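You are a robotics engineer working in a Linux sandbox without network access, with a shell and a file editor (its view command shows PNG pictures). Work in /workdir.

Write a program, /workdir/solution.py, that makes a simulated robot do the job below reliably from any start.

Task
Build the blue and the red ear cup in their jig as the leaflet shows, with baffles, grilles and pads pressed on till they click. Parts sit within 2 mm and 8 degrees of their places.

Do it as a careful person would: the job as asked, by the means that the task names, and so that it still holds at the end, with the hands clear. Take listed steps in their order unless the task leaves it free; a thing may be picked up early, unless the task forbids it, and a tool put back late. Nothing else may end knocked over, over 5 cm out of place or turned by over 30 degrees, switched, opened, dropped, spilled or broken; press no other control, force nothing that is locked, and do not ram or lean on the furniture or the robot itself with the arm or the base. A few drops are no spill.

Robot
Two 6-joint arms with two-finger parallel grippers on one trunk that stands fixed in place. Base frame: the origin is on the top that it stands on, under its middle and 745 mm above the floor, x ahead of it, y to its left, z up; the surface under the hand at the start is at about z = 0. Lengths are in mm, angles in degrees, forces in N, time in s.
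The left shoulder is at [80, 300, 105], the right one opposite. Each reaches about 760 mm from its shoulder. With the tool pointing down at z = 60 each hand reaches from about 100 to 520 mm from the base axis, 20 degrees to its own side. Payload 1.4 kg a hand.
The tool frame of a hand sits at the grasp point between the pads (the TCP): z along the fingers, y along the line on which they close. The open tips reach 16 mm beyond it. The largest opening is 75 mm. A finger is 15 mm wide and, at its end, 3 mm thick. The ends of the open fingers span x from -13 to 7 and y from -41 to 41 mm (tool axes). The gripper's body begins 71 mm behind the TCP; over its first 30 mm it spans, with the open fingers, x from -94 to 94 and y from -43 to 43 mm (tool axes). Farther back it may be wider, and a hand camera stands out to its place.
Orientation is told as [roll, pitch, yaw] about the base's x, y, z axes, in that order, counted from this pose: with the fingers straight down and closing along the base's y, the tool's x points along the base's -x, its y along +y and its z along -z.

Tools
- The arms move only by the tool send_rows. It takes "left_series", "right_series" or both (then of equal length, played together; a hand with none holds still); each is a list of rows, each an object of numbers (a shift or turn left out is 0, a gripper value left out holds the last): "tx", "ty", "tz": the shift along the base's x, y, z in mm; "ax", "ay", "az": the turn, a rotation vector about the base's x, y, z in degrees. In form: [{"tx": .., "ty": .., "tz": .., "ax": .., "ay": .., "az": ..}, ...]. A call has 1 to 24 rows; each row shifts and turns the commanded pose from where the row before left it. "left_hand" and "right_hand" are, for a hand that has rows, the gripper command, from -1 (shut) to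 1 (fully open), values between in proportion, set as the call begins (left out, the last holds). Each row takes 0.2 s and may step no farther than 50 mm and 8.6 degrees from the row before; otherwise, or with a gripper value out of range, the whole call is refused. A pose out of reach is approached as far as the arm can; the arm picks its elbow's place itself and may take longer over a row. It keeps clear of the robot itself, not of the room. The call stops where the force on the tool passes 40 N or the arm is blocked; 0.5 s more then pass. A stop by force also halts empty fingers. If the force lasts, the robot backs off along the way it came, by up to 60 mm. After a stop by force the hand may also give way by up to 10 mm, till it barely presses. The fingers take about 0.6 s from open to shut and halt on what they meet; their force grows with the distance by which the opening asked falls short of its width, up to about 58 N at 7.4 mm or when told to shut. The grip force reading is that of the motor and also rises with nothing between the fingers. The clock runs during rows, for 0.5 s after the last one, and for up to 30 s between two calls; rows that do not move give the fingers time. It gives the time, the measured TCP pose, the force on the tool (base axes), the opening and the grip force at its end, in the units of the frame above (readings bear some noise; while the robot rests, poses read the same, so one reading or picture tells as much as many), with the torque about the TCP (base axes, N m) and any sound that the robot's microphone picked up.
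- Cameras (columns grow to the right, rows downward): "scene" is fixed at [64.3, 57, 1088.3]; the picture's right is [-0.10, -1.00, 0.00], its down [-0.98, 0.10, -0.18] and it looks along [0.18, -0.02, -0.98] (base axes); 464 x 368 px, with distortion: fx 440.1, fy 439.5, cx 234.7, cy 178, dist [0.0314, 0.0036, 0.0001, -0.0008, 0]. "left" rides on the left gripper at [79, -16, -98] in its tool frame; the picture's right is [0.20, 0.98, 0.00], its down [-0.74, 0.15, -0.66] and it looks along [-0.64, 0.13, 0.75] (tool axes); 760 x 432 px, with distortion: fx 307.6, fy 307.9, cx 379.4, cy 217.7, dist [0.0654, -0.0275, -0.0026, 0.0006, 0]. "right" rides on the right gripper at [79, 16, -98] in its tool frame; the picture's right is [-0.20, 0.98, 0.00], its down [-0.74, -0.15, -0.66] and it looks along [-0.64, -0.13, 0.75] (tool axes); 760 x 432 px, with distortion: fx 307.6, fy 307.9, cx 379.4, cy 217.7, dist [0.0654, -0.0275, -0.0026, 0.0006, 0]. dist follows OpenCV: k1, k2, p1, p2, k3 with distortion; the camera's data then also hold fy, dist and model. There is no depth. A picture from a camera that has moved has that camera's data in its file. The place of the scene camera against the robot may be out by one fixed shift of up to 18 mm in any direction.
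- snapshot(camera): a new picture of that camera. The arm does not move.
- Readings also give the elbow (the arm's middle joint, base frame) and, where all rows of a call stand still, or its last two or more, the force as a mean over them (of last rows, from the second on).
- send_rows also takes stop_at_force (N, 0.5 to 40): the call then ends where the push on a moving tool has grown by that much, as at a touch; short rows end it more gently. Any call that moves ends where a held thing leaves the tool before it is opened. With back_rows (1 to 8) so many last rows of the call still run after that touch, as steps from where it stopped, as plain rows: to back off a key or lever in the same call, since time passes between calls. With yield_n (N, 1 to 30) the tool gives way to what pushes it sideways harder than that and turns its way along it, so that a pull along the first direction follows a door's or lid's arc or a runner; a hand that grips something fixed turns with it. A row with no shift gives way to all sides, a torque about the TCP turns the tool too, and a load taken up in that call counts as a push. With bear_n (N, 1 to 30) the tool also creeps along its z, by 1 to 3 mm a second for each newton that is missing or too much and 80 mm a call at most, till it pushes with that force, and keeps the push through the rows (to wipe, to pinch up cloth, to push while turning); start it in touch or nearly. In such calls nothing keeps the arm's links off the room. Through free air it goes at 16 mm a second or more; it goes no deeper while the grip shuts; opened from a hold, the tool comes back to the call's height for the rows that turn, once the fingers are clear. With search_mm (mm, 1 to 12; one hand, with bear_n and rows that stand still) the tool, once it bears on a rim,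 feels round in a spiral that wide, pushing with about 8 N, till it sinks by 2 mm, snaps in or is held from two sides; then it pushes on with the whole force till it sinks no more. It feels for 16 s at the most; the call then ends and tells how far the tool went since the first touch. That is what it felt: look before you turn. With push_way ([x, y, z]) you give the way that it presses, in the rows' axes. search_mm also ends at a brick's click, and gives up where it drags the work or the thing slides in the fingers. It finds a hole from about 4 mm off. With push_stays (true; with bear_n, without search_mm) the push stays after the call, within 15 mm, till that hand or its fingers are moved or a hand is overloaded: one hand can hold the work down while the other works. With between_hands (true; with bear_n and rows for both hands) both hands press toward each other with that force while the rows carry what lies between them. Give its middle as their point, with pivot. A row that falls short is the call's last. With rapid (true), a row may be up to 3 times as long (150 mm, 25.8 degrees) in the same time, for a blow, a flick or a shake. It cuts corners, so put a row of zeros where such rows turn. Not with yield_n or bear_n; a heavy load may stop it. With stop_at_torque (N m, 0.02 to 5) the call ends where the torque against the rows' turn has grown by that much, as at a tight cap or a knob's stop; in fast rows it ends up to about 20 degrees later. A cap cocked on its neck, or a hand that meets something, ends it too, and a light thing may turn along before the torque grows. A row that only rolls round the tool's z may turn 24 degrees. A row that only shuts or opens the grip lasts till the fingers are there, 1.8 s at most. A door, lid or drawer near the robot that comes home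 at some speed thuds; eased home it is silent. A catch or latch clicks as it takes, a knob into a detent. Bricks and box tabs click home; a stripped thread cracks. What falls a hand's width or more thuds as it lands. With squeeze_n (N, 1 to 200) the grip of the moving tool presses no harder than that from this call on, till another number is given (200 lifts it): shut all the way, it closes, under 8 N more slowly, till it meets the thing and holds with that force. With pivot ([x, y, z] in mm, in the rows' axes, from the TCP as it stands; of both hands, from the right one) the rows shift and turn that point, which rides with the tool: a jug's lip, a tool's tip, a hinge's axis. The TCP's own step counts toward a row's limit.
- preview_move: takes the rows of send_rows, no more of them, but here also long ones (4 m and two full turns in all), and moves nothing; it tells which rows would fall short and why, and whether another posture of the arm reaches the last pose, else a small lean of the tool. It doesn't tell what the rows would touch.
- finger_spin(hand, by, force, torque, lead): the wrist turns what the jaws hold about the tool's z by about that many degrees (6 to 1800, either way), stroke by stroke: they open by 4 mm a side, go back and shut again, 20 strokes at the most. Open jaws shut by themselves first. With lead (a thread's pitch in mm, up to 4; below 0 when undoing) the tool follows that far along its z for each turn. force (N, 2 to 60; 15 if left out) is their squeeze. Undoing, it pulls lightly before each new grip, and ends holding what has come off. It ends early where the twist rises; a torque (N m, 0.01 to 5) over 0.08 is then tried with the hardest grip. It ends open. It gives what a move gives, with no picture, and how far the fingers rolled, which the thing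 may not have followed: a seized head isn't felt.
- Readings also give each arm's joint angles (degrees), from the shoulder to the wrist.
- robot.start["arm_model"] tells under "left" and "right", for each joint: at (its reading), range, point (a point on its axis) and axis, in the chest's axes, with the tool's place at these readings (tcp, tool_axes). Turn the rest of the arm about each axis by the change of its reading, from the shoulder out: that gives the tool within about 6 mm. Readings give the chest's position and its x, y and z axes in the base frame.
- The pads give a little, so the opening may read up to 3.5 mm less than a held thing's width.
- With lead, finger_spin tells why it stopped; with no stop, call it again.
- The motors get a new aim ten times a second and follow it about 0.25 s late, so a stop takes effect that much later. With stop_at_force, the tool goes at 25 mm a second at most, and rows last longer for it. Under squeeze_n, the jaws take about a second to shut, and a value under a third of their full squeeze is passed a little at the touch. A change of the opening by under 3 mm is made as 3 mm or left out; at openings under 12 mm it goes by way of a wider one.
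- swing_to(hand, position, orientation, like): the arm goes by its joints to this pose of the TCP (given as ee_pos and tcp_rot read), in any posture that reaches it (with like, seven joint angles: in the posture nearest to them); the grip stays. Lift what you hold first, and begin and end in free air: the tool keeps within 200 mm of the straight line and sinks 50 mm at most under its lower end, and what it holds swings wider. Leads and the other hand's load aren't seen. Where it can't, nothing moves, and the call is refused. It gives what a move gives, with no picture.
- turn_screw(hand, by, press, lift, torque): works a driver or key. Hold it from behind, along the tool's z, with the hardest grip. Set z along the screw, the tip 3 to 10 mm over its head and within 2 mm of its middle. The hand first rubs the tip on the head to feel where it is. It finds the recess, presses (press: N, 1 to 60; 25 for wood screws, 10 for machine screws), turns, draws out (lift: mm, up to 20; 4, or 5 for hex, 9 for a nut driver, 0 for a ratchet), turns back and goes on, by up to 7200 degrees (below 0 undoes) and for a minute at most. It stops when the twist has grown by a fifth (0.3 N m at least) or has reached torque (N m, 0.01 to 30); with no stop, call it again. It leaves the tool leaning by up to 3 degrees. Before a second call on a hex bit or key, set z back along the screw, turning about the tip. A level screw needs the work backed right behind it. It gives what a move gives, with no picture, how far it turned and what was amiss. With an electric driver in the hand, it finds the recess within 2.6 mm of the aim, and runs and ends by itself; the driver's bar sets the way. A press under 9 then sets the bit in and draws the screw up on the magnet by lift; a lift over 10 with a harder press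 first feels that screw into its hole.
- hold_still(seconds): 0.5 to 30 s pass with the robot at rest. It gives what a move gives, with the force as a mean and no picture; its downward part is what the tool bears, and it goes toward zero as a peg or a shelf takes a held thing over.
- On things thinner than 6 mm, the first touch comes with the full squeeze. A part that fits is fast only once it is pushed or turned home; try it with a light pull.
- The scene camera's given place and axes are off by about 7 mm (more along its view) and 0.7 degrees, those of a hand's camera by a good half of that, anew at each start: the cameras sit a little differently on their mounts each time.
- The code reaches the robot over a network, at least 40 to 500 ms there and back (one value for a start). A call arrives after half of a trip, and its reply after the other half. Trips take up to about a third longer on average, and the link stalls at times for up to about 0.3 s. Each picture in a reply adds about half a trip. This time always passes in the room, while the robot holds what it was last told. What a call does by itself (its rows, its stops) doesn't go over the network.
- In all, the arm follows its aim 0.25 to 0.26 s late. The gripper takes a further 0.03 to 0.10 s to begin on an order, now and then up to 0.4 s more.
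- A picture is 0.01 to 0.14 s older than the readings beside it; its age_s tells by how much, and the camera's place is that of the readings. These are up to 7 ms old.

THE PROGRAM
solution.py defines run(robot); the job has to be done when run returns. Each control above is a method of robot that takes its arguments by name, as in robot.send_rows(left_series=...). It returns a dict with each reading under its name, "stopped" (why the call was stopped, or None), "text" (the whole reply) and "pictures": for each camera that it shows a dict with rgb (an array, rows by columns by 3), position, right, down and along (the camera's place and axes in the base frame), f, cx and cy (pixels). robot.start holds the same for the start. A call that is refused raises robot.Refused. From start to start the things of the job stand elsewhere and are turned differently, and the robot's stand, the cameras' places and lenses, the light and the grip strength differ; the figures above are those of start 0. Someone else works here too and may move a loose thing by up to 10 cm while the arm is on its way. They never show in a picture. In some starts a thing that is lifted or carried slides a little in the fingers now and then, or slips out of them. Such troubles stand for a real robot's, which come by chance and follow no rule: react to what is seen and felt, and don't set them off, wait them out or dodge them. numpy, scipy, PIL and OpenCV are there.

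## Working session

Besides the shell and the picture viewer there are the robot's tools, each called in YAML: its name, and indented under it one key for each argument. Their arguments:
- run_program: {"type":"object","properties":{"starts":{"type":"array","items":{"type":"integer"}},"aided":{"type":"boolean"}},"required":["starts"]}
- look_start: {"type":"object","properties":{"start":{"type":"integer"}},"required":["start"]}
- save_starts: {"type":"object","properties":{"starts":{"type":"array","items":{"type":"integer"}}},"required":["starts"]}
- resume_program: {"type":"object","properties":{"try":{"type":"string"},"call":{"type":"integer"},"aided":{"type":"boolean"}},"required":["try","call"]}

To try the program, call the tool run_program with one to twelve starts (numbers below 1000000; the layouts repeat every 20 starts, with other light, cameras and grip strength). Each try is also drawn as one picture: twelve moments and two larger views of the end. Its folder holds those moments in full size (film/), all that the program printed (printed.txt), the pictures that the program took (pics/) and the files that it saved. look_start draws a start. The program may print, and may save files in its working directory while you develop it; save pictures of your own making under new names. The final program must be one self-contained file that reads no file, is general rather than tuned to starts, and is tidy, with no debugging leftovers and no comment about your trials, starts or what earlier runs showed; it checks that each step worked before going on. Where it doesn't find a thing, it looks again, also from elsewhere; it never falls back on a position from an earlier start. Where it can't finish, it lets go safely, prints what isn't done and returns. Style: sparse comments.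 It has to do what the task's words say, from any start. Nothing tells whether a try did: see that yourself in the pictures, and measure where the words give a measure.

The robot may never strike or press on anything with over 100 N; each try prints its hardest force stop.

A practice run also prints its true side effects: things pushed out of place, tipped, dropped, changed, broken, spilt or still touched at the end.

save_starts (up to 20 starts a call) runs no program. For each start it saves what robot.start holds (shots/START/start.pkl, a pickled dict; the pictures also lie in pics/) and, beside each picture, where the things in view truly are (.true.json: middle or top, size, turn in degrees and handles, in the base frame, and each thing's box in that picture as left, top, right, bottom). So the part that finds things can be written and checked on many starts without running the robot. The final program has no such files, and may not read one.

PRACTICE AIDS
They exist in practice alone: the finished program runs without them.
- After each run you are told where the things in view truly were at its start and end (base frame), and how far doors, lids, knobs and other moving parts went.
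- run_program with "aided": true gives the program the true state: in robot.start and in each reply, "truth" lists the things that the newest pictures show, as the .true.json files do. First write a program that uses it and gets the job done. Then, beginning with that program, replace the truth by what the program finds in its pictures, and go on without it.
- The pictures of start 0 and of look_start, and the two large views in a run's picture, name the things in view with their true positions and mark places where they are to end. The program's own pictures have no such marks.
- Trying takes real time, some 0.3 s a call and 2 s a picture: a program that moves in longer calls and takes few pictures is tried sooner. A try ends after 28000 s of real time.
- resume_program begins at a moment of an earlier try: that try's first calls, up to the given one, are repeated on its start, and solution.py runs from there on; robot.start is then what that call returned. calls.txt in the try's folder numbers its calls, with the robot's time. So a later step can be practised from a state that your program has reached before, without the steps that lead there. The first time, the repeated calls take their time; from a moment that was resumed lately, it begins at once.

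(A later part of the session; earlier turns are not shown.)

```bash
cd /workdir; cat src/e_parts.py
```

```text
# ---------------------------------------------------------------- the parts

MATERIALS = [None, "tint", "white", "green", "gold", "black", "grey"]


def likeness(material, colour):
    """How well white-balanced colours suit a material, from 0 to 1."""
    total = colour.sum(-1) + 15
    r, g, b = np.moveaxis(colour, -1, 0) / total
    if material == "blue":
        return ramp(b - r, 0.08, 0.22) * ramp(b - g, 0.0, 0.08)
    if material == "red":
        return ramp(r - g, 0.15, 0.3)
    if material == "gold":
        return ramp(g - b, 0.08, 0.14) * ramp(r - g, -0.02, 0.02) * ramp(g - r, -0.25, -0.18)
    if material == "green":
        return ramp(g - r, 0.08, 0.16) * ramp(g - b, 0.135, 0.19)
    if material == "mat":
        return ramp(g - r, 0.05, 0.1) * ramp(g - b, 0.02, 0.06)
    if material == "wood":
        return ramp(g - b, 0.03, 0.05) * (r > g) * (r - g < 0.07) * (g - b < 0.11) * ramp(total, 170, 230)
    neutral = 1 - ramp(np.ptp([r, g, b], axis=0), 0.07, 0.17)
    if material == "black":
        return neutral * (1 - ramp(total, 170, 300))
    return neutral * (1 if material == "shaded" else ramp(total, 110, 220))


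class Shape:
    """A turned part. Its profile runs round the solid part, outward along the bottom: (r, z, material, sharp)."""

    CELL = 0.1

    def __init__(self, profile, block=None):
        self.corners = np.array([p[:2] for p in profile], float)
        self.radius, self.height = self.corners[:, 0].max(), max(self.corners[:, 1].max(), block[2][1] if block else 0)
        self.faces = np.roll(self.corners, -1, 0) - self.corners
        self.normals = unit(self.faces[:, ::-1] * [1, -1])
        self.block = block
        cells = np.stack(np.meshgrid(np.arange(0, self.radius + 1, self.CELL), np.arange(-1, self.height + 1, self.CELL)), -1)
        offsets = cells[:, :, None] - self.corners
        along = np.clip(np.sum(offsets * self.faces, -1) / np.sum(self.faces ** 2, -1), 0, 1)
        nearest = np.argmin(np.linalg.norm(offsets - along[..., None] * self.faces, axis=-1), -1)
        solid = np.zeros(cells.shape[:2], np.uint8)
        cv2.fillPoly(solid, [np.int32((self.corners + [0, 1]) / self.CELL)], 1)
        self.section = solid * np.uint8([MATERIALS.index(p[2]) for p in profile])[nearest]
        self.distances = self.CELL * cv2.distanceTransform(np.pad(1 - solid, ((120, 120), (0, 120)), constant_values=1), cv2.DIST_L2, 5)
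        rims = []
        for i, (r, z, _, sharp) in enumerate(profile):
            if r > 0 and sharp >= 0:
                out = ring(1, 0, int(np.clip(2.4 * r, 20, 60)))
                sides = [out * n[0] + Z * n[1] for n in self.normals[[i - 1, i]]]
                rims.append(np.c_[out * r + Z * z, np.cross(Z, out), *sides, np.full(len(out), sharp)])
        if block:
            rims += list(self.block_rims())
        self.rims = np.vstack(rims)

    def block_rims(self):
        long, short, (low, high), wall = self.block
        for inset, way in ((0, 1), (wall, -1)):
            corners = np.array([[1, 1, 0], [-1, 1, 0], [-1, -1, 0], [1, -1, 0], [1, 1, 0]]) * [long - inset, short - inset, 0]
            for a, b in zip(corners, corners[1:]):
                out = np.cross(unit(b - a), Z)
                edges = [(a + high * Z, b + high * Z, Z, way * out, 1)]
                if way > 0:
                    edges += [(a + low * Z, b + low * Z, Z, out, 1), (b + low * Z, b + high * Z, out, unit(b - a), 0)]
                for first, last, one, other, sharp in edges:
                    points, ways = spread([first, last], [int(np.linalg.norm(last - first) / 1.6)], 0.1)
                    yield np.c_[points, ways, np.tile(np.r_[one, other, sharp], (len(points), 1))]

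    def material_at(self, points):
        x, y, z = np.moveaxis(points, -1, 0)
        rows, columns = self.section.shape
        found = self.section[np.clip((z + 1) / self.CELL + 0.5, 0, rows - 1).astype(int),
                             np.minimum(np.hypot(x, y) / self.CELL + 0.5, columns - 1).astype(int)]
        if self.block:
            long, short, (low, high), _ = self.block
            found[(np.abs(x) < long) & (np.abs(y) < short) & (z > low) & (z < high)] = MATERIALS.index("white")
        return found

    def distance(self, points):
        """How far points lie from the part, up to about 12 mm."""
        x, y, z = np.moveaxis(points, -1, 0)
        rows, columns = self.distances.shape
        found = self.distances[np.clip((z + 13) / self.CELL + 0.5, 0, rows - 1).astype(int),
                               np.minimum(np.hypot(x, y) / self.CELL + 0.5, columns - 1).astype(int)]
        if self.block:
            long, short, (low, high), _ = self.block
            found = np.minimum(found, np.linalg.norm(np.maximum(
                np.abs(points - Z * (low + high) / 2) - [long, short, (high - low) / 2], 0), axis=-1))
        return found

    def cast(self, eye, points):
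        """The material that rays from the eye through these points meet, and how far before the points."""
        rays = unit(points - eye)
        size = np.hypot(self.radius, self.height / 2)
        lengths = (rays @ (Z * self.height / 2 - eye))[:, None] + np.arange(-size, size, 0.6)
        met = self.material_at(np.float32(eye) + np.float32(rays)[:, None] * np.float32(lengths)[..., None])
        first = np.arange(len(rays)), np.argmax(met > 0, 1)
        return met[first], np.where(met[first] > 0, np.linalg.norm(points - eye, axis=1) - lengths[first], -np.inf)

    def edges(self, eye):
        """Points and directions of the edges seen from the eye, with the material on either side."""
        points, ways, one, other, sharp = np.split(self.rims, [3, 6, 9, 12], 1)
        facing = [np.sum((eye - points) * n, 1) > 0 for n in (one, other)]
        chosen = (facing[0] != facing[1]) | (facing[0] & (sharp[:, 0] > 0))
        points, ways = [points[chosen]], [ways[chosen]]
        for corner, face, (out, up) in zip(self.corners, self.faces, self.normals):
            cosine = (out * corner[0] - up * (eye[2] - corner[1])) / (out * np.hypot(*eye[:2]) + 1e-9)
            if abs(cosine) < 1 and out > 0.2:
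                count = int(np.linalg.norm(face) / 1.5)
                for side in (1, -1):
                    R = turn(Z * np.degrees(np.arctan2(eye[1], eye[0]) + side * np.arccos(cosine)))[:, ::2]
                    points.append((corner + (np.arange(count)[:, None] + 0.5) / max(count, 1) * face) @ R.T)
                    ways.append(np.tile(R @ unit(face), (count, 1)))
        points, ways = np.vstack(points), np.vstack(ways)
        across = unit(np.cross(ways, points - eye))
        materials, before = self.cast(eye, np.vstack([points - 0.4 * across, points + 0.4 * across]))
        seen = before.reshape(2, -1).max(0) < 5
        return points[seen], across[seen], materials.reshape(2, -1).T[seen]


def profile_of(material, *corners):
    return [(c[0], c[1], c[3] if len(c) > 3 else material, c[2] if len(c) > 2 else 0) for c in corners]


SHAPES = {
    "shell": Shape(profile_of("tint", (6.25, 0), (23.3, 0, 1), (26.3, 4.9), (27.4, 7.6), (28, 17), (28, 24, 1), (25.2, 24, 1),
                              (25.2, 16), (24.4, 8), (22.1, 2.5), (6.25, 2.5))),
    "lens": Shape(profile_of("white", (0, 0), (4.8, 0), (5.8, 1), (5.8, 3.2), (9, 3.2), (9, 11, 1), (2.7, 11, 1), (2.7, 5), (0, 5))),
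    "board": Shape(profile_of("green", (0, 0, 0, "white"), (1.5, 0, 0, "white"), (2.5, 1.2, 0, "white"), (2.5, 4.9, -1), (15, 4.9),
                              (15, 6), (0, 6)), block=(6.5, 4.0, (6.0, 14.0), 1.1)),
    "baffle": Shape(profile_of("tint", (10.4, 0), (23.8, 0), (25, 1), (25, 3.9, -1), (28, 3.9), (28, 8), (10.4, 8, 1))),
    "driver": Shape(profile_of("black", (0, 0), (10, 0), (10, 7, -1), (20, 7), (20, 11.3), (18.35, 11.5, 1, "gold"), (0, 11.5))),
    "grille": Shape(profile_of("grey", (20.9, 0), (22.5, 0), (22.5, 7.5, 1), (0, 7.5), (0, 6.3), (20.9, 6.3, -1))),
    "pad": Shape(profile_of("black", (22.5, 0), (28.2, 0), (29, 3.8), (29, 10), (28.1, 12.2), (26.1, 14.8), (21.8, 17), (18.7, 15.7),
                            (15.7, 12.4), (15.4, 8.2), (22.5, 7.5, -1))),
}
CLOSED_CUP = Shape(profile_of("tint", (0, 0), (23.3, 0), (26.3, 4.9), (27.4, 7.6), (28, 17), (28, 28, 1), (10.4, 28, 1), (10.4, 20), (0, 20)))


class Part:
    def __init__(self, kind, colour, pose):
        self.kind, self.colour, self.pose, self.shape = kind, colour, pose, SHAPES[kind]
        self.agreement, self.failed, self.cup = 0.0, [], None

    @property
    def middle(self):
        return apply(self.pose, Z * self.shape.height / 2)

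    @property
    def lowest(self):
        return apply(self.pose, self.shape.rims[:, :3])[:, 2].min()

    @property
    def tilt(self):
        return angle_between(self.pose[:3, 2], Z)

    def suits(self, materials, colours):
        fits = np.ones(colours.shape[:-1], np.float32)
        for code in np.unique(materials[materials > 0]):
            name = self.colour if MATERIALS[code] == "tint" else MATERIALS[code]
            fits[materials == code] = likeness(name, colours[materials == code])
            if name in ("white", "grey"):
                fits[materials == code] = 0.4 * fits[materials == code] + 0.6 * likeness("shaded", colours[materials == code])
        return fits

    def hides(self, picture, points):
        to_part = inverse(self.pose)
        return self.shape.cast(apply(to_part, picture.pose[:3, 3]), apply(to_part, points))[1] > 1

    def match(self, picture, pose, reach, others=()):
        """Finds the part's edges in a picture: points, pixels per mm of their shift, misses in pixels, quality."""
        points, across, materials = self.shape.edges(apply(inverse(pose), picture.pose[:3, 3]))
        world, across = apply(pose, points), across @ pose[:3, :3].T
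        pixels = picture.project(world)
        shown = picture.shows(pixels)
        for other in others:
            shown[shown] = ~other.hides(picture, world[shown])
        if shown.sum() < 8:
            return np.zeros((0, 8))
        points, world, across, materials, pixels = (a[shown] for a in (points, world, across, materials, pixels))
        ways = unit(picture.project(world + 0.1 * np.cross(across, unit(world - picture.pose[:3, 3]))) - pixels)
        shift = (picture.project(world + 0.1 * across) - pixels) * 10
        normals = ways[:, ::-1] * [-1, 1]
        scale = np.sum(normals * shift, 1)
        normals *= np.sign(scale)[:, None]
        steps, colour, change = picture.across_edges(pixels, normals, reach)
        trust = 1
        for side, way in ((0, 1), (1, -1)):
            beside, own = np.roll(colour, 3 * way, 1), materials[:, side]
            unlike = 1 - 0.7 * self.suits(materials[:, 1 - side], beside)
            trust = trust * (0.03 + np.where(own[:, None] > 0, self.suits(own, beside), unlike))
        strength = np.linalg.norm(change, axis=-1) / np.sqrt(colour.sum(-1) + 60)
        offset, strength = best_edges(steps, strength, trust)
        return np.c_[points, across * np.abs(scale)[:, None] @ pose[:3, :3], -offset, ramp(strength, 0.08, 0.4)]

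    def fit(self, pictures, reaches, leeway, others=(), slack=1.0):
        """Fits the pose to the edges in these pictures, each of which may be out by about the slack."""
        guess, count = self.pose, len(pictures)
        stiffness = np.diag(1 / np.r_[leeway, [slack] * 3 * count] ** 2)
        self.shifts = np.zeros((count, 3))
        for reach in reaches:
            rows, edges = [], []
            for i, picture in enumerate(pictures):
                found = self.match(picture, shifted(self.pose, self.shifts[i]), max(reach * picture.scale_at(self.middle), 1.6), others)
                slopes = found[:, 3:6] @ self.pose[:3, :3].T
                levers = apply(self.pose, found[:, :3]) - self.middle
                rows.append(np.c_[slopes, np.radians(np.cross(levers, slopes)), np.kron(np.eye(count)[i], slopes)])
                edges.append(found[:, 6:])
            J, (miss, quality) = np.vstack(rows), np.vstack(edges).T
            if len(miss) < 20:
                self.agreement = 0.0
                return self
            scale = np.maximum(reach / 2.5 * np.linalg.norm(J[:, :3], axis=1), 0.6)
            centre = frame(p=Z * self.shape.height / 2)
            away = np.r_[step_between(guess @ centre, self.pose @ centre), self.shifts.ravel()]
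            change = np.zeros(len(away))
            for _ in range(4):
                weight = quality / (1 + ((miss + J @ change) / scale) ** 2) ** 2 / (2 * scale) ** 2
                information = J.T @ (J * weight[:, None]) + stiffness
                change = -np.linalg.solve(information, J.T @ (weight * miss) + stiffness @ away)
            self.pose = nudged(self.pose @ centre, change[:6]) @ inverse(centre)
            self.shifts += change[6:].reshape(-1, 3)
        self.agreement = np.mean(quality * (np.abs(miss + J @ change) < 0.9))
        self.doubt = np.sqrt(np.diag(np.linalg.inv(information)))[:6]
        return self
```

```bash
cd /workdir; cat src/h_grasp.py src/i_handle.py
```

```text
# ---------------------------------------------------------------- choosing grasps

# Width of the gripped wall, height of the fingertips on the part, squeeze, and the lean that suits the cup.
GRIPS = {"shell": (56, 12, 20, 4), "lens": (18, 4.8, 30, 17), "board": (8, 8.0, 30, 4), "baffle": (56, 3.2, 20, 4),
         "driver": (40, 7.0, 30, 4), "grille": (45, 1.5, 20, 4), "pad": (58, 4, 6, 4)}
# Height of each part's underside over the jig's plate, in the order of the leaflet.
SEATS = {"shell": 0.8, "lens": 0.4, "board": 6.6, "baffle": 21.0, "driver": 22.0, "grille": 29.0, "pad": 29.0}
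LEANS = (-30, -22, -14, -6, 0, 4, 9, 13, 17, 22, 28, 34, 40)
LET_GO = 6.0
NEST_ROOM = 45.0


class Hold:
    """A way to hold a part: the tool's pose in the part's frame."""

    def __init__(self, kind, azimuth, lean, rise=0.0):
        self.azimuth, self.lean = azimuth, lean
        self.width, tips = GRIPS[kind][:2]
        if kind == "board" and azimuth % 180:
            self.width = 13
        R = hand_axes(azimuth, lean)
        if abs(lean) < 50:
            along = 3.5 * np.clip(lean / 25, -1, 1)
            anchor, height = [along, 0, TIP], tips + rise + (6.3 - abs(along)) * abs(np.sin(np.radians(lean)))
        else:
            anchor, height = [0, 0, TIP - 3.5 + rise], SHAPES[kind].height * 0.64
        self.tool = frame(R, Z * height - R @ anchor)


def way_out(tool):
    """The steepest way up that keeps the fingers in their planes."""
    return unit(Z - tool[2, 1] * tool[:3, 1])


def hand_cost(bench, tool, gap, part):
    """How tight it is for the hand to come down to this pose; infinite where there is no room."""
    ground, tips = bench.ground, apply(tool, finger_skin(gap))
    under = [p for p in bench.parts if p.cup and SEATS[part.kind] >= SEATS["baffle"] and tips[:, 2].min() > JIG_TOP + 22
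             and np.linalg.norm((p.middle - apply(tool, TIP * Z))[:2]) < 15]
    if np.min(tips[:, 2] - ground.at(ground.fixed, tips)) < 0.7 or not bench.bulk_clears(apply(tool, HAND_SKIN), [part]):
        return np.inf
    room = bench.room_at(np.vstack([tips + way_out(tool) * up for up in (0, 4, 9, 15)]), [part, *under])
    if room < 1.0:
        return np.inf
    beside = tips[:, None] + ring(3, 0, 4)
    on_step = np.mean(beside[..., 2] < ground.at(ground.fixed, beside))
    on_post = np.mean(ground.at(ground.unknown, beside) & (beside[..., 2] < POST_TOP + 1))
    return 6 / min(room, 10) + 3 * ramp(on_step, 0, 0.02) + 4 * ramp(on_post, 0, 0.05)


def clear_of_robot(bench, arm, angles):
    """Whether the robot lets the hand have this posture, and some millimetres about it."""
    tool = arm.chain(angles)[0]
    hand = apply(tool, [[0, 0, 0], [79, 0, -104], [-94, 0, -85]])[:, :2]
    apart = [np.linalg.norm(hand - place[:2], axis=1).min() for place in (arm.foot, bench.other(arm).foot, 0 * Z)]
    if min(apart) > 150:
        return True
    if min(apart) < 70:
        return False
    above = bench.raised(arm, angles, 100)
    about = [angles + [side, 0, 0, 0, 0, 0] + arm.lead[k] * [0, 1, 1, 1, 0, 0] for side, k in ((1, 0), (-1, 1))]
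    free = arm.allowed([arm.angles + t * (above - arm.angles) for t in (0.25, 0.5, 0.75, 1)] + [angles] + about)
    trace("clear", arm.side, np.round(apart), free)  # DEV
    return free


def posture_cost(bench, arm, tool):
    """How awkward this pose is for the arm; infinite where it is out of reach."""
    angles, margin = bench.reach(arm, tool)
    if margin < 2.5 or bench.reach(arm, shifted(tool, 22 * Z), angles)[1] < 0.5:
        return np.inf
    if not bench.bulk_clears(arm_skin(arm, angles)) or not clear_of_robot(bench, arm, angles):
        return np.inf
    return 6 / margin + 0.6 * (angles[5] / 90) ** 2 + 3 * ramp(angles[2], 135, 165) + 3 * ramp(-angles[2], -50, -25)


def lean_cost(tool):
    lean, roll = np.degrees(np.arcsin(np.clip([-tool[2, 0], tool[2, 1]], -1, 1)))
    if tool[2, 2] > -0.7 or not -35 < lean < 42 or abs(roll) > 32:
        return np.inf
    return ((lean - 3) / 24) ** 2 + (roll / 14) ** 2


def cheapest(options, further):
    """The least of cost + further(option) over (cost, option) pairs, with that option."""
    best = (np.inf, None)
    for cost, option in sorted(options, key=lambda o: o[0]):
        if cost + 0.3 >= best[0]:
            break
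        cost += further(option)
        if cost < best[0]:
            best = (cost, option)
    return best


def headings(arm, place, step=20):
    out = place - arm.foot
    return [(twist, np.degrees(np.arctan2(out[1], out[0])) + twist) for twist in range(-100, 101, step)]


def way_down(bench, arm, part, hold, poses):
    """The cheapest of these (cost, pose of the part) for putting it down with this hold."""
    def further(pose):
        tool = pose @ hold.tool
        cost = lean_cost(tool) + hand_cost(bench, tool, hold.width + LET_GO, part)
        return cost + (posture_cost(bench, arm, tool) if cost < np.inf else 0)
    return cheapest(poses, further)


def seat_poses(arm, part, hold, seat):
    cost = ((hold.lean - GRIPS[part.kind][3]) / 11) ** 2
    if abs(hold.lean) > 41 or np.linalg.norm((seat[:3, 3] - arm.foot)[:2]) > 400 + 5 * hold.lean + 70:
        return []
    if part.kind == "board":
        return [(cost, seat @ frame(turn(Z * yaw))) for yaw in (90, -90)]
    return [(cost + abs(twist) / 400, frame(turn(Z * (heading - hold.azimuth)), seat[:3, 3]))
            for twist, heading in headings(arm, seat[:3, 3])]


def free_spots(bench, part, arms):
    """Places on the bare mat that these arms reach well, with their costs."""
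    ground, radius = bench.ground, part.shape.radius
    places = ground.cells * [1, 1, 0]
    room = distance_transform_edt(~ground.unknown & (ground.fixed == 0)) * CELL
    for other in bench.parts:
        if other is not part:
            room = np.minimum(room, np.linalg.norm((places - other.middle)[..., :2], axis=-1) - other.shape.radius)
    cost = np.where(room > radius + 8, 3 * ramp(radius + 30 - room, 0, 22), np.inf)
    for arm in arms:
        cost += ((np.linalg.norm(places - arm.foot, axis=-1) - 310) / 120) ** 4 + 3 * ramp(-places[..., 0], -150, -90)
    for middle in NEST_Y.values():
        cost[np.linalg.norm((places - apply(bench.jig, middle * Y))[..., :2], axis=-1) < NEST_ROOM + radius + 8] = np.inf
    spots = []
    while len(spots) < 5 and cost.min() < 25:
        index = np.unravel_index(np.argmin(cost), cost.shape)
        spots.append((cost[index], places[index]))
        cost[np.linalg.norm(places - places[index], axis=-1) < 45] = np.inf
    return spots


def spot_poses(arm, part, hold, spots, most_tilt):
    poses = []
    leans = [hold.lean] if part.kind != "lens" else {np.clip(hold.lean, *ends) for ends in ((-32, 40), (-22, 30))}
    for cost, spot in spots:
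        for lean in leans:
            for twist, heading in headings(arm, spot, 50):
                lying = Part(part.kind, None, frame(hand_axes(heading, lean) @ hold.tool[:3, :3].T))
                if lying.tilt < most_tilt:
                    lying.pose[:3, 3] = spot - np.r_[lying.middle[:2], lying.lowest]
                    poses.append((cost + abs(twist) / 400 + np.interp(lying.tilt, [0, 20, 45, 110, 160], [0, 1, 6, 12, 30]), lying.pose))
    return poses


class Move:
    """A plan to carry a part: with which arm and hold, how wide to open, and where to put it."""

    def __init__(self, cost, arm=None, hold=None, opening=None, goal=None):
        self.cost, self.arm, self.hold, self.opening, self.goal = cost, arm, hold, opening, goal


def plan_move(bench, part, arm, goals):
    """The best way for an arm to take a part to one of goals(hold)."""
    holds, downs, openings = [], {}, {}
    if part.kind == "board":
        azimuths = range(0, 360, 90)
    else:
        up = part.pose[2, :3]
        azimuths = np.arange(0, 360, 15) + (np.degrees(np.arctan2(up[1], up[0])) if part.tilt > 5 else 0)
    for lean in LEANS + (tuple(range(50, 181, 8)) + tuple(range(-50, -181, -8)) if part.kind == "lens" else ()):
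        for azimuth in azimuths:
            for rise in (0, 1.5, 3) if part.kind not in ("baffle", "grille") else (0, 1.2):
                hold = Hold(part.kind, azimuth, lean, rise)
                tool = part.pose @ hold.tool
                cost = lean_cost(tool) + 0.8 * rise + sum(3 for other, R in part.failed if other is arm and
                                                          np.linalg.norm(turn_of(R.T @ tool[:3, :3])) < 25)
                if cost < np.inf:
                    key = (lean, rise, azimuth if part.kind == "board" else 0)
                    holds.append((cost, (hold, key)))

    def further(option):
        hold, key = option
        if key not in downs:
            downs[key] = way_down(bench, arm, part, hold, goals(hold)) + (hold,)
        tool = part.pose @ hold.tool
        if downs[key][0] == np.inf:
            return np.inf
        cost, openings[hold] = min((hand_cost(bench, tool, hold.width + spare, part) + extra, hold.width + spare)
                                   for spare, extra in ((14, 0), (9, 0.8), (5, 2.5)))
        return downs[key][0] + cost + (posture_cost(bench, arm, tool) if cost < np.inf else 0)

    if np.linalg.norm((part.middle - arm.foot)[:2]) > 660:
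        return Move(np.inf)
    cost, option = cheapest(holds, further)
    if option is None:
        return Move(np.inf)
    hold, (_, goal, first) = option[0], downs[option[1]]
    return Move(cost, arm, hold, openings[hold], goal @ first.tool @ inverse(hold.tool))


# ---------------------------------------------------------------- taking and putting

# Heights over its seat: at which a part is first guided, at which it may be let go, and the most at which it then rests.
MOUTHS = {"shell": (4.0, 1.5, 1.0), "lens": (3.0, 1.2, 1.0), "board": (4.7, 2.2, 1.0), "baffle": (4.0, 2.6, 2.6),
          "driver": (7.0, 3.5, 1.0), "grille": (4.5, 3.0, 9.0), "pad": (7.5, 5.0, 9.0)}
# The opening of the fingers for pressing on a part.
PRESS_GAPS = {"shell": 50.5, "lens": 9, "board": 3, "baffle": 36, "driver": 26, "grille": 26, "pad": 41}
CLICKING = ("baffle", "grille", "pad")


class Lost(Trouble):
    """A part is not where it was believed to be."""

    def __init__(self, part):
        super().__init__("a %s is not where it was" % part.kind)
        self.part = part


def beside(bench, part):
    return [p for p in bench.parts if p is not part and np.linalg.norm((p.middle - part.middle)[:2]) < 85]


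def sight(bench, picture, part, reaches, leeway, least=0.35):
    """Fits a part afresh to one picture; False if it is not seen there."""
    before = part.pose
    part.fit([picture], reaches, leeway, beside(bench, part), slack=0.01)
    trace("sight", part, picture, step_between(before, part.pose))  # DEV
    if part.agreement < least:
        part.pose = before
    return part.agreement >= least


def gripping(arm):
    return arm.held is not None and abs(arm.gap - arm.width + 1.5) < 4.5


def sight_held(bench, arm, picture):
    """Measures how the part sits in the fingers; a large change has to show clearly."""
    part = arm.held
    part.pose = picture.tool @ arm.grasp
    if not gripping(arm):
        raise Lost(part)
    sight(bench, picture, part, (2, 1, 0.7), [1, 1, 0.6, 0.6, 0.6, 2], 0.25)
    fits = [(max(part.agreement, 0.2) + 0.12, part.pose)]
    for swing in (0, -12, 12, -25, 25) if part.agreement < 0.5 else (0,):
        part.pose = picture.tool @ frame(turn(Y * swing), TIP * Z) @ shifted(arm.grasp, -TIP * Z)
        sight(bench, picture, part, (5, 3, 2, 1, 0.7), [3, 3, 3, 6, 6, 6], 0)
        fits.append((part.agreement - abs(swing) / 400, part.pose))
    part.pose = max(fits, key=lambda f: f[0])[1]
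    arm.in_hand = inverse(picture.tool) @ part.pose
    if part.pose is not fits[0][1]:
        trace("slid", step_between(arm.grasp, arm.in_hand).round(1))  # DEV
        arm.grasp = arm.in_hand


def in_cup(bench, colour, kind):
    return next((p for p in bench.parts if p.cup == colour and p.kind == kind), None)


def seat_of(bench, colour, kind):
    return bench.jig @ frame(p=(0, NEST_Y[colour], SEATS[kind]))


def look_at_cup(bench, arm, colour):
    """A picture, with the arm's pose made to agree with the jig and the cup in it."""
    picture = arm.look()

    def agree(change):
        arm.local = change @ arm.local
        picture.update()
        if arm.held:
            arm.held.pose = picture.tool @ arm.in_hand

    agree(np.eye(4))
    near = [p for p in bench.parts if np.linalg.norm(p.middle - bench.jig[:3, 3]) < 150]
    seen, _, count, share = fit_jig(picture, bench.jig, (13, 9, 6, 4, 2, 2), [4, 4, 3, 0.7, 0.7, 0.7],
                                    lambda points: np.any([p.hides(picture, points) for p in near], 0))
    trace("anchor", count, round(share, 2), step_between(bench.jig, seen).round(2))  # DEV
    if count >= 40 and share > 0.4:
        agree(bench.jig @ inverse(seen))
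    shell = in_cup(bench, colour, "shell")
    if shell:
        seat = shell.pose
        if sight(bench, picture, shell, (2, 1, 0.7), [0.8, 0.8, 0.6, 0.05, 0.05, 0.05], 0.3):
            agree(frame(p=(seat - shell.pose)[:3, 3]))
        shell.pose = seat
    return picture


def come_down(arm, target, across=0.8):
    """Lowers the hand to a pose without going beyond it."""
    arm.move(shifted(target, 3 * Z), pace=8, rest=1, care=1)
    arm.settle(target, across=across, along=0.5)


def as_gripped(part, in_hand):
    """How a part comes to lie between the pads as they shut on it."""
    middle = frame(p=Z * (GRIPS[part.kind][1] + 2))
    held = in_hand @ middle
    R = held[:3, :3]
    if part.kind == "board":
        wall = R[:, np.argmax(np.abs(R[1, :2]))]
        R = turn_onto(wall, Y * np.sign(wall[1])) @ R
    else:
        R = turn_onto(R[:, 2], R[:, 2] * [1, 0, 1]) @ R
    return frame(R, held[:3, 3] * [1, 0, 1]) @ inverse(middle)


def take(bench, part, move):
    arm, hold = move.arm, move.hold
    bench.park(bench.other(arm))
    tool = part.pose @ hold.tool
    part.failed.append((arm, tool[:3, :3]))
    if not any(bench.go(arm, shifted(tool, way_out(tool) * up), move.opening) for up in (42, 32, 22)):
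        raise Trouble("there is no clear way to a " + part.kind)
    picture = arm.look()
    if not sight(bench, picture, part, (4, 3, 2, 1), [5, 5, 1.5, 3, 3, 8]):
        raise Lost(part)
    for other in beside(bench, part):
        if not other.cup:
            sight(bench, picture, other, (3, 2, 1), [4, 4, 1.5, 2, 2, 5], 0.5)
    tool = part.pose @ hold.tool
    arm.move(shifted(tool, way_out(tool) * (part.shape.height - GRIPS[part.kind][1] + 6)), pace=10, rest=2, care=1)
    if not sight(bench, arm.look(), part, (2, 1, 0.7), [2, 2, 1, 2, 2, 3]):
        raise Lost(part)
    come_down(arm, part.pose @ hold.tool)
    trace("miss", step_between(part.pose @ hold.tool @ frame(p=TIP * Z), arm.pose @ frame(p=TIP * Z)).round(1))  # DEV
    arm.held, arm.width = part, hold.width
    arm.grasp = arm.in_hand = as_gripped(part, inverse(arm.pose) @ part.pose)
    arm.fingers(0, squeeze_n=GRIPS[part.kind][2], rest=7)
    trace("gripped", part.kind, hold.width, arm.gap)  # DEV
    if not gripping(arm):
        raise Lost(part)
    arm.move(shifted(arm.pose, 22 * Z), pace=8, rest=2)
    sight_held(bench, arm, arm.look())
    part.failed = []


def let_go(arm, up):
    part = arm.held
    part.pose = arm.pose @ arm.in_hand
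    arm.fingers(arm.width + LET_GO, rest=4)
    arm.held = None
    arm.move(shifted(arm.pose, up * Z), pace=6, rest=2)


def put_down(bench, arm, goal):
    """Sets the held part down on the mat."""
    part = arm.held
    if not any(bench.go(arm, shifted(goal, up * Z) @ inverse(arm.in_hand)) for up in (28, 18)):
        raise Trouble("there is no clear way to a free place")
    sight_held(bench, arm, arm.look())
    part.pose = goal
    come_down(arm, shifted(goal, (2 - part.lowest) * Z) @ inverse(arm.in_hand), 2.0)
    arm.dip(6)
    let_go(arm, 35)
    if not sight(bench, arm.look(), part, (4, 3, 2, 1), [3, 3, 2, 8, 8, 8], 0.55):
        raise Lost(part)


def off_seat(bench, picture, part, colour):
    """How far the part is from its seat, across the line of sight: sideways and upward."""
    miss = part.pose[:3, 3] - seat_of(bench, colour, part.kind)[:3, 3] + (part.pose[:3, 2] - Z) * part.shape.height
    ray = unit(part.middle - picture.pose[:3, 3])
    sideways = unit(np.cross(ray, Z))
    upward = np.cross(sideways, ray)
    return np.array([miss @ sideways, miss @ upward / upward[2]])


def rests_well(bench, picture, part, colour, highest):
    sideways, upward = off_seat(bench, picture, part, colour)
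    trace("rests", part.kind, (part.pose - seat_of(bench, colour, part.kind))[:3, 3].round(2), round(part.tilt, 1), round(sideways, 2), round(upward, 2))  # DEV
    return abs(sideways) < 1.6 and -2.5 < upward < highest + 0.6 and part.tilt < 3 + 45 / part.shape.radius


def put_in(bench, arm, colour, R):
    """Sets the held part, turned as R, into its place in the cup and lets go of it."""
    part = arm.held
    seat = frame(R, seat_of(bench, colour, part.kind)[:3, 3])
    mouth, engaged, _ = MOUTHS[part.kind]
    clear = max(mouth, SHAPES["shell"].height - SEATS[part.kind] if part.kind != "shell" else 0)
    hover = mouth + 2.5

    def tool(shift):
        return shifted(seat, shift) @ inverse(arm.in_hand)

    def height():
        return (arm.pose @ arm.in_hand - seat)[2, 3]

    def line_up(offset):
        for _ in range(4):
            sight_held(bench, arm, look_at_cup(bench, arm, colour))
            way = arm.drift(seat[:3, 3] + mouth * Z)
            miss = (part.pose - seat)[:3, 3] + way * (height() - mouth + 1) - (mouth - 1) * Z - offset
            trace("aim", miss.round(2), round(height(), 2), round(part.tilt, 1))  # DEV
            if np.linalg.norm(miss) < 0.5 and part.tilt < 2.5 and height() < hover + 2:
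                break
            arm.settle(tool(offset + (mouth - 1) * Z - way * (hover - mouth + 1)), arm.in_hand[:3, 3], 0.3, 1.0, 1.2)

    def lower():
        for extra, wiggle in ((0, 0), (2, 0), (3, 1.0), (3, 2.5)):
            arm.dip(max(height(), 0) + extra, wiggle)
            trace("dipped", wiggle, (arm.pose @ arm.in_hand - seat)[:3, 3].round(2), arm.force)  # DEV
            if height() < engaged - 0.7 * (extra == 0):
                break

    if not any(bench.go(arm, tool((clear + up) * Z)) for up in (22, 14)):
        raise Trouble("there is no clear way to the %s cup" % colour)
    sight_held(bench, arm, look_at_cup(bench, arm, colour))
    if hand_cost(bench, tool(0 * Z), arm.width + LET_GO - 2, part) + lean_cost(tool(0 * Z)) == np.inf:
        raise Trouble("a %s sits badly in the fingers" % part.kind)
    for up in ([clear + 3] if clear > hover else []) + [hover + 2]:
        arm.move(tool(up * Z), pace=6, rest=1, care=1)
        arm.settle(tool(up * Z), arm.in_hand[:3, 3], 1.0, 2.0)
    for offset in [0 * Z, 0 * Z, *ring(0.7, 0, 4)]:
        line_up(offset)
        lower()
        picture = look_at_cup(bench, arm, colour)
        sight_held(bench, arm, picture)
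        if rests_well(bench, picture, part, colour, max(engaged, MOUTHS[part.kind][2]) + 0.4):
            return let_go(arm, clear + 16)
        arm.move(shifted(arm.pose, (hover + 1 - height()) * Z), pace=3, rest=2)
    raise Trouble("a %s does not go into the %s cup" % (part.kind, colour))


def seated(bench, arm, part, colour, highest):
    """Looks whether a part that was let go rests on its seat, or no more than so much over it."""
    picture = look_at_cup(bench, arm, colour)
    part.pose = frame(turn_onto(part.pose[:3, 2], Z) @ part.pose[:3, :3], seat_of(bench, colour, part.kind)[:3, 3])
    level = part.pose
    sight(bench, picture, part, (1.5, 1, 0.7), [0.6, 0.6, 1, 0.7, 0.7, 4], 0)
    fits = [(part.agreement + 0.1, part.pose)]
    part.pose = shifted(level, 2 * Z)
    sight(bench, picture, part, (4, 2, 1, 0.7), [2, 2, 2, 6, 6, 6], 0)
    part.agreement, part.pose = max(fits + [(part.agreement, part.pose)], key=lambda f: f[0])
    if part.agreement < 0.35:
        raise Lost(part)
    return rests_well(bench, picture, part, colour, highest)


def press(bench, arm, part, colour, forces):
    """Presses on a part in the cup with growing force; True if it clicks."""
    seat = seat_of(bench, colour, part.kind)
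    R = hand_axes(np.degrees(np.arctan2(-arm.pose[0, 1], arm.pose[1, 1])), 0)
    tool = frame(R, np.r_[seat[:2, 3], part.pose[2, 3] + part.shape.height] - TIP * R[:, 2])
    arm.move(shifted(tool, max((arm.pose - tool)[2, 3], 8) * Z), pace=8, gap=PRESS_GAPS[part.kind], rest=2)
    come_down(arm, shifted(tool, 1.5 * Z))
    arm.dip(4)
    before = arm.snaps
    for force in forces:
        arm.bear(force)
        trace("press", force, step_between(tool @ frame(p=TIP * Z), arm.pose @ frame(p=TIP * Z)).round(1), arm.force)  # DEV
        if arm.snaps > before or arm.force[2] > 34:
            break
    arm.bear(0, rows=3)
    arm.move(shifted(tool, 25 * Z), pace=8, rest=2)
    return arm.snaps > before


def fit_in(bench, arm, colour, R):
    """Puts the held part into the cup and sees to it that it is home."""
    part, snaps = arm.held, arm.snaps
    put_in(bench, arm, colour, R)
    home = seated(bench, arm, part, colour, MOUTHS[part.kind][2])
    if part.kind in CLICKING and home:
        home = press(bench, arm, part, colour, (5, 10, 15, 20, 25, 30, 35)) or arm.snaps > snaps
        home = seated(bench, arm, part, colour, 1.0) and home
    elif not home and np.linalg.norm((part.pose - seat_of(bench, colour, part.kind))[:2, 3]) < 2.5 and part.tilt < 15:
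        press(bench, arm, part, colour, (2,))
        home = seated(bench, arm, part, colour, MOUTHS[part.kind][2]) and part.kind not in CLICKING
    if not home or part.kind == "board" and angle_between(part.pose[:3, 0], R[:, 0]) > 4:
        raise Trouble("a %s does not sit well in the %s cup" % (part.kind, colour))
```

```bash
cd /workdir; cat src/j_main.py src/g_survey.py
```

```text
# ---------------------------------------------------------------- the job

def needed(bench):
    """The (kind, colour) pairs of the parts that are not known yet."""
    wanted = [(kind, colour if kind in ("shell", "baffle") else None) for kind in SEATS for colour in NEST_Y]
    for part in bench.parts + bench.covered:
        wanted.remove((part.kind, part.colour))
    return wanted


def take_stock(bench, pictures, middle=None):
    """Looks for the unknown parts in these pictures, about a place or on the whole top."""
    half = np.array([150, 150]) if middle is not None else np.array([335, TABLE_HALF])
    middle = middle[:2] if middle is not None else np.array([385, bench.jig[1, 3]])
    found = find_parts(needed(bench), pictures, bench.ground, bench.parts, middle - half, middle + half)
    for part in found:
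        bench.ground.account_for(part)
        trace("found", part.kind, part.colour, part.middle.round(1), round(part.tilt), round(part.agreement, 2))  # DEV
    bench.parts += found


def look_about(bench, arm, place):
    """Pictures of a place from several sides."""
    out = place - arm.foot
    distance, bearing = np.hypot(*out[:2]), np.degrees(np.arctan2(out[1], out[0])) * arm.sign
    lean = float(np.clip((distance - 330) / 9, 0, 25))
    taken = []
    for twist, height in ((0, 150), (60, 130), (-60, 130)):
        if bench.visit(arm, np.clip(distance, 200, 400), bearing, height, twist * (1 - lean / 40), lean, gap=0):
            taken.append(arm.look())
    return taken


def search(bench, kind, colour):
    """Looks for a missing part: where it was last seen, then all over the top."""
    def missing():
        return not loose(bench, kind, colour)

    while bench.lost and missing():
        place = bench.lost.pop()
        arm = min(bench.arms, key=lambda a: np.linalg.norm(place - a.foot))
        bench.park(bench.other(arm))
        take_stock(bench, look_about(bench, arm, place), place)
    if missing():
        pictures = []
        for arm in bench.arms:
            bench.park(bench.other(arm))
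            pictures += look_round(bench, arm)
        take_stock(bench, pictures)
    if missing():
        raise Trouble("no %s was found for the %s cup" % (kind, colour))


def loose(bench, kind, colour):
    """The loose parts that would do, those on the cup's side first."""
    return sorted((p for p in bench.parts if p.kind == kind and p.colour in (None, colour) and not p.cup),
                  key=lambda p: -p.middle[1] * NEST_Y[colour])


def nearest_arm(bench, place):
    return min(bench.arms, key=lambda arm: np.linalg.norm(place - arm.foot))


def plan_aside(bench, part, taker):
    """The best move of a part to a free place from which the taker can get it."""
    moves = []
    for arm in bench.arms:
        spots = free_spots(bench, part, [arm, taker or arm])
        moves.append(plan_move(bench, part, arm, lambda hold: spot_poses(arm, part, hold, spots, max(1, part.tilt - 20))))
    return min(moves, key=lambda move: move.cost)


def move_aside(bench, part, move):
    trace("plan aside", part.kind, part.middle.round(), round(move.cost, 1), move.arm and (move.arm.side, move.hold.azimuth, move.hold.lean, move.goal[:3, 3].round()))  # DEV
    if move.arm is None:
        raise Trouble("a %s can't be got at" % part.kind)
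    take(bench, part, move)
    put_down(bench, move.arm, move.goal)


def free_hand(bench, arm):
    """Puts down what the hand still holds."""
    part, hold = arm.held, Hold(arm.held.kind, 0, 0)
    hold.tool, hold.width = inverse(arm.in_hand), arm.width
    hold.lean = np.degrees(np.arctan2(-hold.tool[2, 0], -hold.tool[2, 2]))
    part.pose = arm.pose @ arm.in_hand
    goal = way_down(bench, arm, part, hold, spot_poses(arm, part, hold, free_spots(bench, part, [arm]), 180))[1]
    if goal is None:
        raise Trouble("there is no free place for a " + part.kind)
    put_down(bench, arm, goal)


def advance(bench, kind, colour):
    """Makes one move toward having this kind of part in the cup."""
    for arm in bench.arms:
        if arm.held:
            free_hand(bench, arm)
    if not loose(bench, kind, colour):
        search(bench, kind, colour)
    seat = seat_of(bench, colour, kind)
    part = loose(bench, kind, colour)[0]
    for other in bench.parts:
        if not other.cup and other is not part and np.linalg.norm((other.middle - seat[:3, 3])[:2]) < NEST_ROOM + other.shape.radius:
            return move_aside(bench, other, plan_aside(bench, other, None))
    move = min((plan_move(bench, part, arm, lambda hold: seat_poses(arm, part, hold, seat)) for arm in bench.arms),
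               key=lambda move: move.cost)
    trace("plan", kind, colour, part.middle.round(), round(move.cost, 1), move.arm and (move.arm.side, move.hold.azimuth, move.hold.lean))  # DEV
    if move.cost > 7:
        aside = plan_aside(bench, part, nearest_arm(bench, seat[:3, 3]))
        if aside.cost + 4 < move.cost or move.arm is None:
            return move_aside(bench, part, aside)
    take(bench, part, move)
    fit_in(bench, move.arm, colour, move.goal[:3, :3])
    part.cup, part.pose = colour, frame(move.goal[:3, :3], seat[:3, 3])
    if kind == "baffle":
        in_cup(bench, colour, "shell").shape = CLOSED_CUP
        bench.covered += [p for p in bench.parts if p.cup == colour and p.kind != "shell"]
        bench.parts = [p for p in bench.parts if p not in bench.covered]


def recover(bench, trouble):
    """Takes the hands up and forgets the parts that are lost."""
    lost = [trouble.part] if isinstance(trouble, Lost) else []
    for arm in bench.arms:
        if arm.held and not gripping(arm):
            arm.held.pose = arm.pose @ arm.in_hand
            lost.append(arm.held)
            arm.held = None
            arm.fingers(min(max(arm.gap, arm.width if arm.pose[2, 3] < 45 else 0) + LET_GO, FULL_GAP), rest=4)
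        if arm.pose[2, 3] < 75:
            up = 80 - arm.pose[2, 3]
            arm.run(arm.line(shifted(arm.pose, up * Z), pace=8) or arm.sweep(arm.angles, bench.raised(arm, arm.angles, up)), rest=2)
    for part in lost:
        if part in bench.parts:
            bench.parts.remove(part)
            bench.lost.append(part.middle)


def survey(bench):
    for arm in bench.arms:
        arm.move(shifted(arm.pose, [-130, 0, 35]))
    for arm in bench.arms:
        bench.park(bench.other(arm))
        get_bearings(bench, arm)
        bench.pictures += look_round(bench, arm)
    bench.ground = Ground(bench.jig, bench.pictures)
    take_stock(bench, bench.pictures)


def build(bench, kind, colour):
    for attempt in range(12):
        try:
            advance(bench, kind, colour)
        except Trouble as trouble:
            print("Trying again:", trouble)
            trace("TROUBLE", trouble)  # DEV
            recover(bench, trouble)
        if any(p.kind == kind and p.cup == colour for p in bench.parts + bench.covered):
            return
    raise Trouble("the %s of the %s cup could not be fitted" % (kind, colour))


def run(robot):
    bench = Bench(robot)
    trace("bench", bench)  # DEV
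    steps = [(kind, colour) for kind in SEATS for colour in NEST_Y]
    try:
        survey(bench)
        while steps:
            build(bench, *steps[0])
            steps.pop(0)
        print("Both cups are built.")
    except (Trouble, robot.Refused) as trouble:
        print("Stopped: %s. Not done: %s." % (trouble, ", ".join("%s %s" % step[::-1] for step in steps)))
    for arm in bench.arms:
        bench.park(arm)
# ---------------------------------------------------------------- getting about

AROUND = unit(np.array([[x, y, z] for x in (-1, 0, 1) for y in (-1, 0, 1) for z in (-1, 0, 1) if x or y or z], float))
FINGER_SKIN = np.array([[x, y, z] for z in (16, 13, 9, 4, -3, -11.5, -20, -30, -43)
                        for x in np.linspace(-6.5 - 0.874 * (16 - z), 6, 5)
                        for y in (0, np.interp(-z, [-16, 11.5, 43], [2.8, 7.6, 20.6]))])
HAND_SKIN = np.vstack([[[x, y, z] for x in (-94, -70, -46, -23, 0) for y in (-60, -30, 0, 30, 60) for z in (-71, -100, -130)],
                       [79, 0, -104] + AROUND * [28, 44, 28]])


def finger_skin(gap):
    return np.vstack([finger_points(FINGER_SKIN, gap, side) for side in (1, -1)])


def arm_skin(arm, angles):
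    """Points on the wrist and the links."""
    pivots = arm.chain(angles)[2]
    balls = [(pivots[5], 42), (pivots[4], 55), (pivots[3], 50), (pivots[2], 50)]
    balls += [(pivots[2] + t * (pivots[3] - pivots[2]), 40) for t in (0.25, 0.5, 0.75)]
    return np.vstack([middle + radius * AROUND for middle, radius in balls])


class Bench:
    """The two arms, what is known about the things before them, and ways that keep clear of them."""

    def __init__(self, robot):
        self.robot = robot
        self.arms = [Arm(robot, side) for side in ("left", "right")]
        self.jig = None
        self.ground = Ground(frame(p=(245, 0, JIG_TOP)), doubt=135)
        self.pictures, self.parts, self.covered, self.lost = [], [], [], []

    def other(self, arm):
        return self.arms[1 - self.arms.index(arm)]

    def room_at(self, points, leave_out=()):
        """The least distance of these points from the parts."""
        room = 12.0
        low, high = points.min(0) - 45, points.max(0) + 45
        for part in self.parts:
            if part not in leave_out and np.all(part.pose[:3, 3] > low) and np.all(part.pose[:3, 3] < high):
                room = min(room, part.shape.distance(apply(inverse(part.pose), points)).min())
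        return room

    def bulk_clears(self, points, leave_out=()):
        return np.all(points[:, 2] > self.ground.at(self.ground.padded, points) + 8) and self.room_at(points, leave_out) > 6

    def posture_clears(self, arm, angles, gap, room):
        tool, held = arm.pose_at(angles), [arm.held] if arm.held else []
        bulk = np.vstack([apply(tool, HAND_SKIN), arm_skin(arm, angles)])
        tips = [finger_skin(gap)] + [apply(arm.in_hand, part.shape.rims[::3, :3]) for part in held]
        other = self.other(arm)
        near = np.linalg.norm(bulk[:, None] - apply(other.pose, [[0, 0, -20], [-40, 0, -100], [70, 0, -100], [-70, 0, -170]]), axis=-1)
        tips = apply(tool, np.vstack(tips))
        return (near.min() > 80 and self.bulk_clears(bulk, held) and self.room_at(tips, held) > room
                and np.all(tips[:, 2] > np.maximum(self.ground.at(self.ground.padded, tips) + room, 3 * room)))

    def raised(self, arm, angles, by):
        """A posture about so much higher, and drawn in a little."""
        start = arm.chain(angles)[0]
        goal = shifted(start, by * (Z - 0.15 * unit((start[:3, 3] - arm.foot) * [1, 1, 0])))
        for _ in range(6):
            T, J, _ = arm.chain(angles)
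            J, miss = J * np.c_[[1, 1, 1, 0.7, 0.7, 0.7]], step_between(T, goal) * [1, 1, 1, 0.7, 0.7, 0.7]
            angles = arm.within_limits(angles + np.linalg.solve(J.T @ J + 0.05 * np.eye(6), J.T @ miss), 2)
        return angles

    def route(self, arm, angles, gap):
        """The lowest way by the joints to a posture that keeps clear of everything, or None."""
        heights = [arm.chain(a)[0][2, 3] for a in (arm.angles, angles)]
        lowest = max(70, min(heights))
        for level in [lowest] + [z for z in (85, 100, 120, 150, 200) if z > lowest + 8]:
            ends = [self.raised(arm, a, level - z) if level > z + 3 else a for a, z in zip((arm.angles, angles), heights)]
            across = arm.sweep(*ends)
            fine = ends[0] + np.linspace(0, 1, 2 * len(across) + 1)[1:-1, None] * (ends[1] - ends[0])
            if all(self.posture_clears(arm, a, gap, 11) for a in fine):
                path = (arm.sweep(arm.angles, ends[0]) if ends[0] is not arm.angles else []) + across
                path += arm.sweep(ends[1], angles) if ends[1] is not angles else []
                if arm.allowed(arm.aims_for(path)[0]):
                    return path
        return None

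    def reach(self, arm, target, like=None):
        """Joint angles for a pose and their distance from the joints' ends."""
        if like is None:
            out = target[:3, 3] - arm.foot
            bearing = np.degrees(np.arctan2(out[1], out[0]))
            twist = (np.degrees(np.arctan2(-target[0, 1], target[1, 1])) - bearing + 180) % 360 - 180
            if abs(twist) > 135 or np.hypot(*out[:2]) > 680:
                return arm.angles, -99.0
            like = np.array([bearing * arm.axes[0, 2], 35, 85, 55, 90, twist * np.sign(arm.axes[5, 2])])
        return arm.solve(target, like)

    def go(self, arm, target, gap=None):
        """Takes the hand to a pose over the top; False if there is no clear way."""
        arm.local = np.eye(4)
        angles, margin = self.reach(arm, target)
        widest = max(arm.gap, gap or 0)
        path = margin > 1.5 and self.posture_clears(arm, angles, widest, 0) and self.route(arm, angles, widest)
        if path:
            arm.run(path, gap=gap, rest=2)
        trace("go", arm.side, target[:3, 3].round(), margin, path and len(path))  # DEV
        return bool(path)

    def visit(self, arm, distance, bearing, height, twist, lean, gap=None):
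        """Goes to a place given from the arm's foot, or as near to it as there is room."""
        for back in range(4):
            inward = max(bearing, 0) * back / 3
            way = turn(Z * (bearing - inward) * arm.sign)
            target = frame(way @ turn(-Y * (lean + 4 * back)) @ hand_axes(min(twist + inward, 90) * arm.sign),
                           arm.foot + way @ [max(distance - 18 * back, 190), 0, height])
            if self.go(arm, target, gap):
                return True
        return False

    def park(self, arm):
        if arm.parked is not arm.angles and self.visit(arm, *PARKING):
            arm.parked = arm.angles


# Places to look from, for the left arm: distance and bearing from its foot, height, the hand's turn, its lean.
OVERVIEW = [(300, -25, 185, -10, 10), (250, -50, 175, 0, 6), (290, -35, 170, -35, 6), (330, -15, 165, -50, 8)]
ROUND = [(260, -40, 150, -85, 0), (200, -65, 150, -10, 0), (190, -25, 150, 0, 0), (190, 15, 150, 0, 0),
         (200, 55, 150, 0, 0), (270, 40, 150, 75, 0), (330, 30, 165, 0, 8), (350, 0, 165, 0, 10),
         (350, -25, 165, 20, 10), (350, -45, 165, 25, 10), (300, 5, 150, -80, 0), (300, -10, 150, 80, 0)]
PARKING = (200, 10, 140, 0, 0)
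# Views of the jig for the calibration: the hand's offset along its heading, height, turn and lean.
JIG_VIEWS = [(30, 110, 0, 0), (40, 130, 50, 4), (-20, 90, 10, 22), (40, 130, -50, 4), (30, 150, -15, 18), (10, 85, 80, 0)]


def view_jig(bench, picture, rough):
    """Measures the jig in a picture, for the calibration."""
    if rough:
        score, guess = spot_jig(picture)
        if score < 0.015:
            return None
        pose, information, count, share = fit_jig(picture, guess, (12, 8, 5, 3, 2, 2), [20, 20, 20, 5, 5, 5])
    else:
        pose, information, count, share = fit_jig(picture, bench.jig, (8, 5, 3, 2, 2), [5, 5, 5, 1.5, 1.5, 1.5])
    trace("jig", picture.arm.side, rough and round(score, 3), count, round(share, 2), pose[:3, 3].round(1), turn_of(pose[:3, :3]).round(1))  # DEV
    if count < 90 or share < 0.45:
        return None
    picture.jig_view = (inverse(picture.pose) @ pose, information)
    return pose


def get_bearings(bench, arm):
    """Finds the fingers and the jig with this arm's camera and calibrates the arm."""
    taken = [arm.look() for station in OVERVIEW if bench.visit(arm, *station, gap=FULL_GAP)]
    find_camera_mount(arm, taken)
    for picture in taken:
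        picture.update()
    found = [view_jig(bench, picture, True) for picture in taken]
    for station in ROUND[:3] + ROUND[7:]:
        if all(pose is None for pose in found) and bench.visit(arm, *station, gap=0):
            taken.append(arm.look())
            found.append(view_jig(bench, taken[-1], True))
    found = [pose for pose in found if pose is not None]
    if not found:
        raise Trouble("the jig was not found")
    if bench.jig is None:
        bench.jig = frame(turn(Z * turn_of(found[0][:3, :3])[2]), np.r_[found[0][:2, 3], JIG_TOP])
    bench.pictures += taken
    bench.jig = calibrate(bench.arms, bench.pictures, bench.jig)
    bench.ground = Ground(bench.jig, doubt=10)
    out = bench.jig[:3, 3] - arm.foot
    bearing = np.degrees(np.arctan2(out[1], out[0])) * arm.sign
    for ahead, height, twist, lean in JIG_VIEWS:
        place = out + turn(Z * (bearing + twist) * arm.sign) @ (ahead * X)
        if bench.visit(arm, min(np.hypot(*place[:2]), 400), np.degrees(np.arctan2(place[1], place[0])) * arm.sign,
                       height, twist, lean, gap=0):
            picture = arm.look()
            bench.pictures.append(picture)
            if view_jig(bench, picture, False) is None:
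                view_jig(bench, picture, True)
            bench.jig = calibrate(bench.arms, bench.pictures, bench.jig)
    balance_colours(arm, [p for p in bench.pictures if p.arm is arm and p.jig_view is not None], bench.jig)


def look_round(bench, arm):
    taken = [arm.look() for station in ROUND if bench.visit(arm, *station, gap=0)]
    bench.park(arm)
    return taken
```

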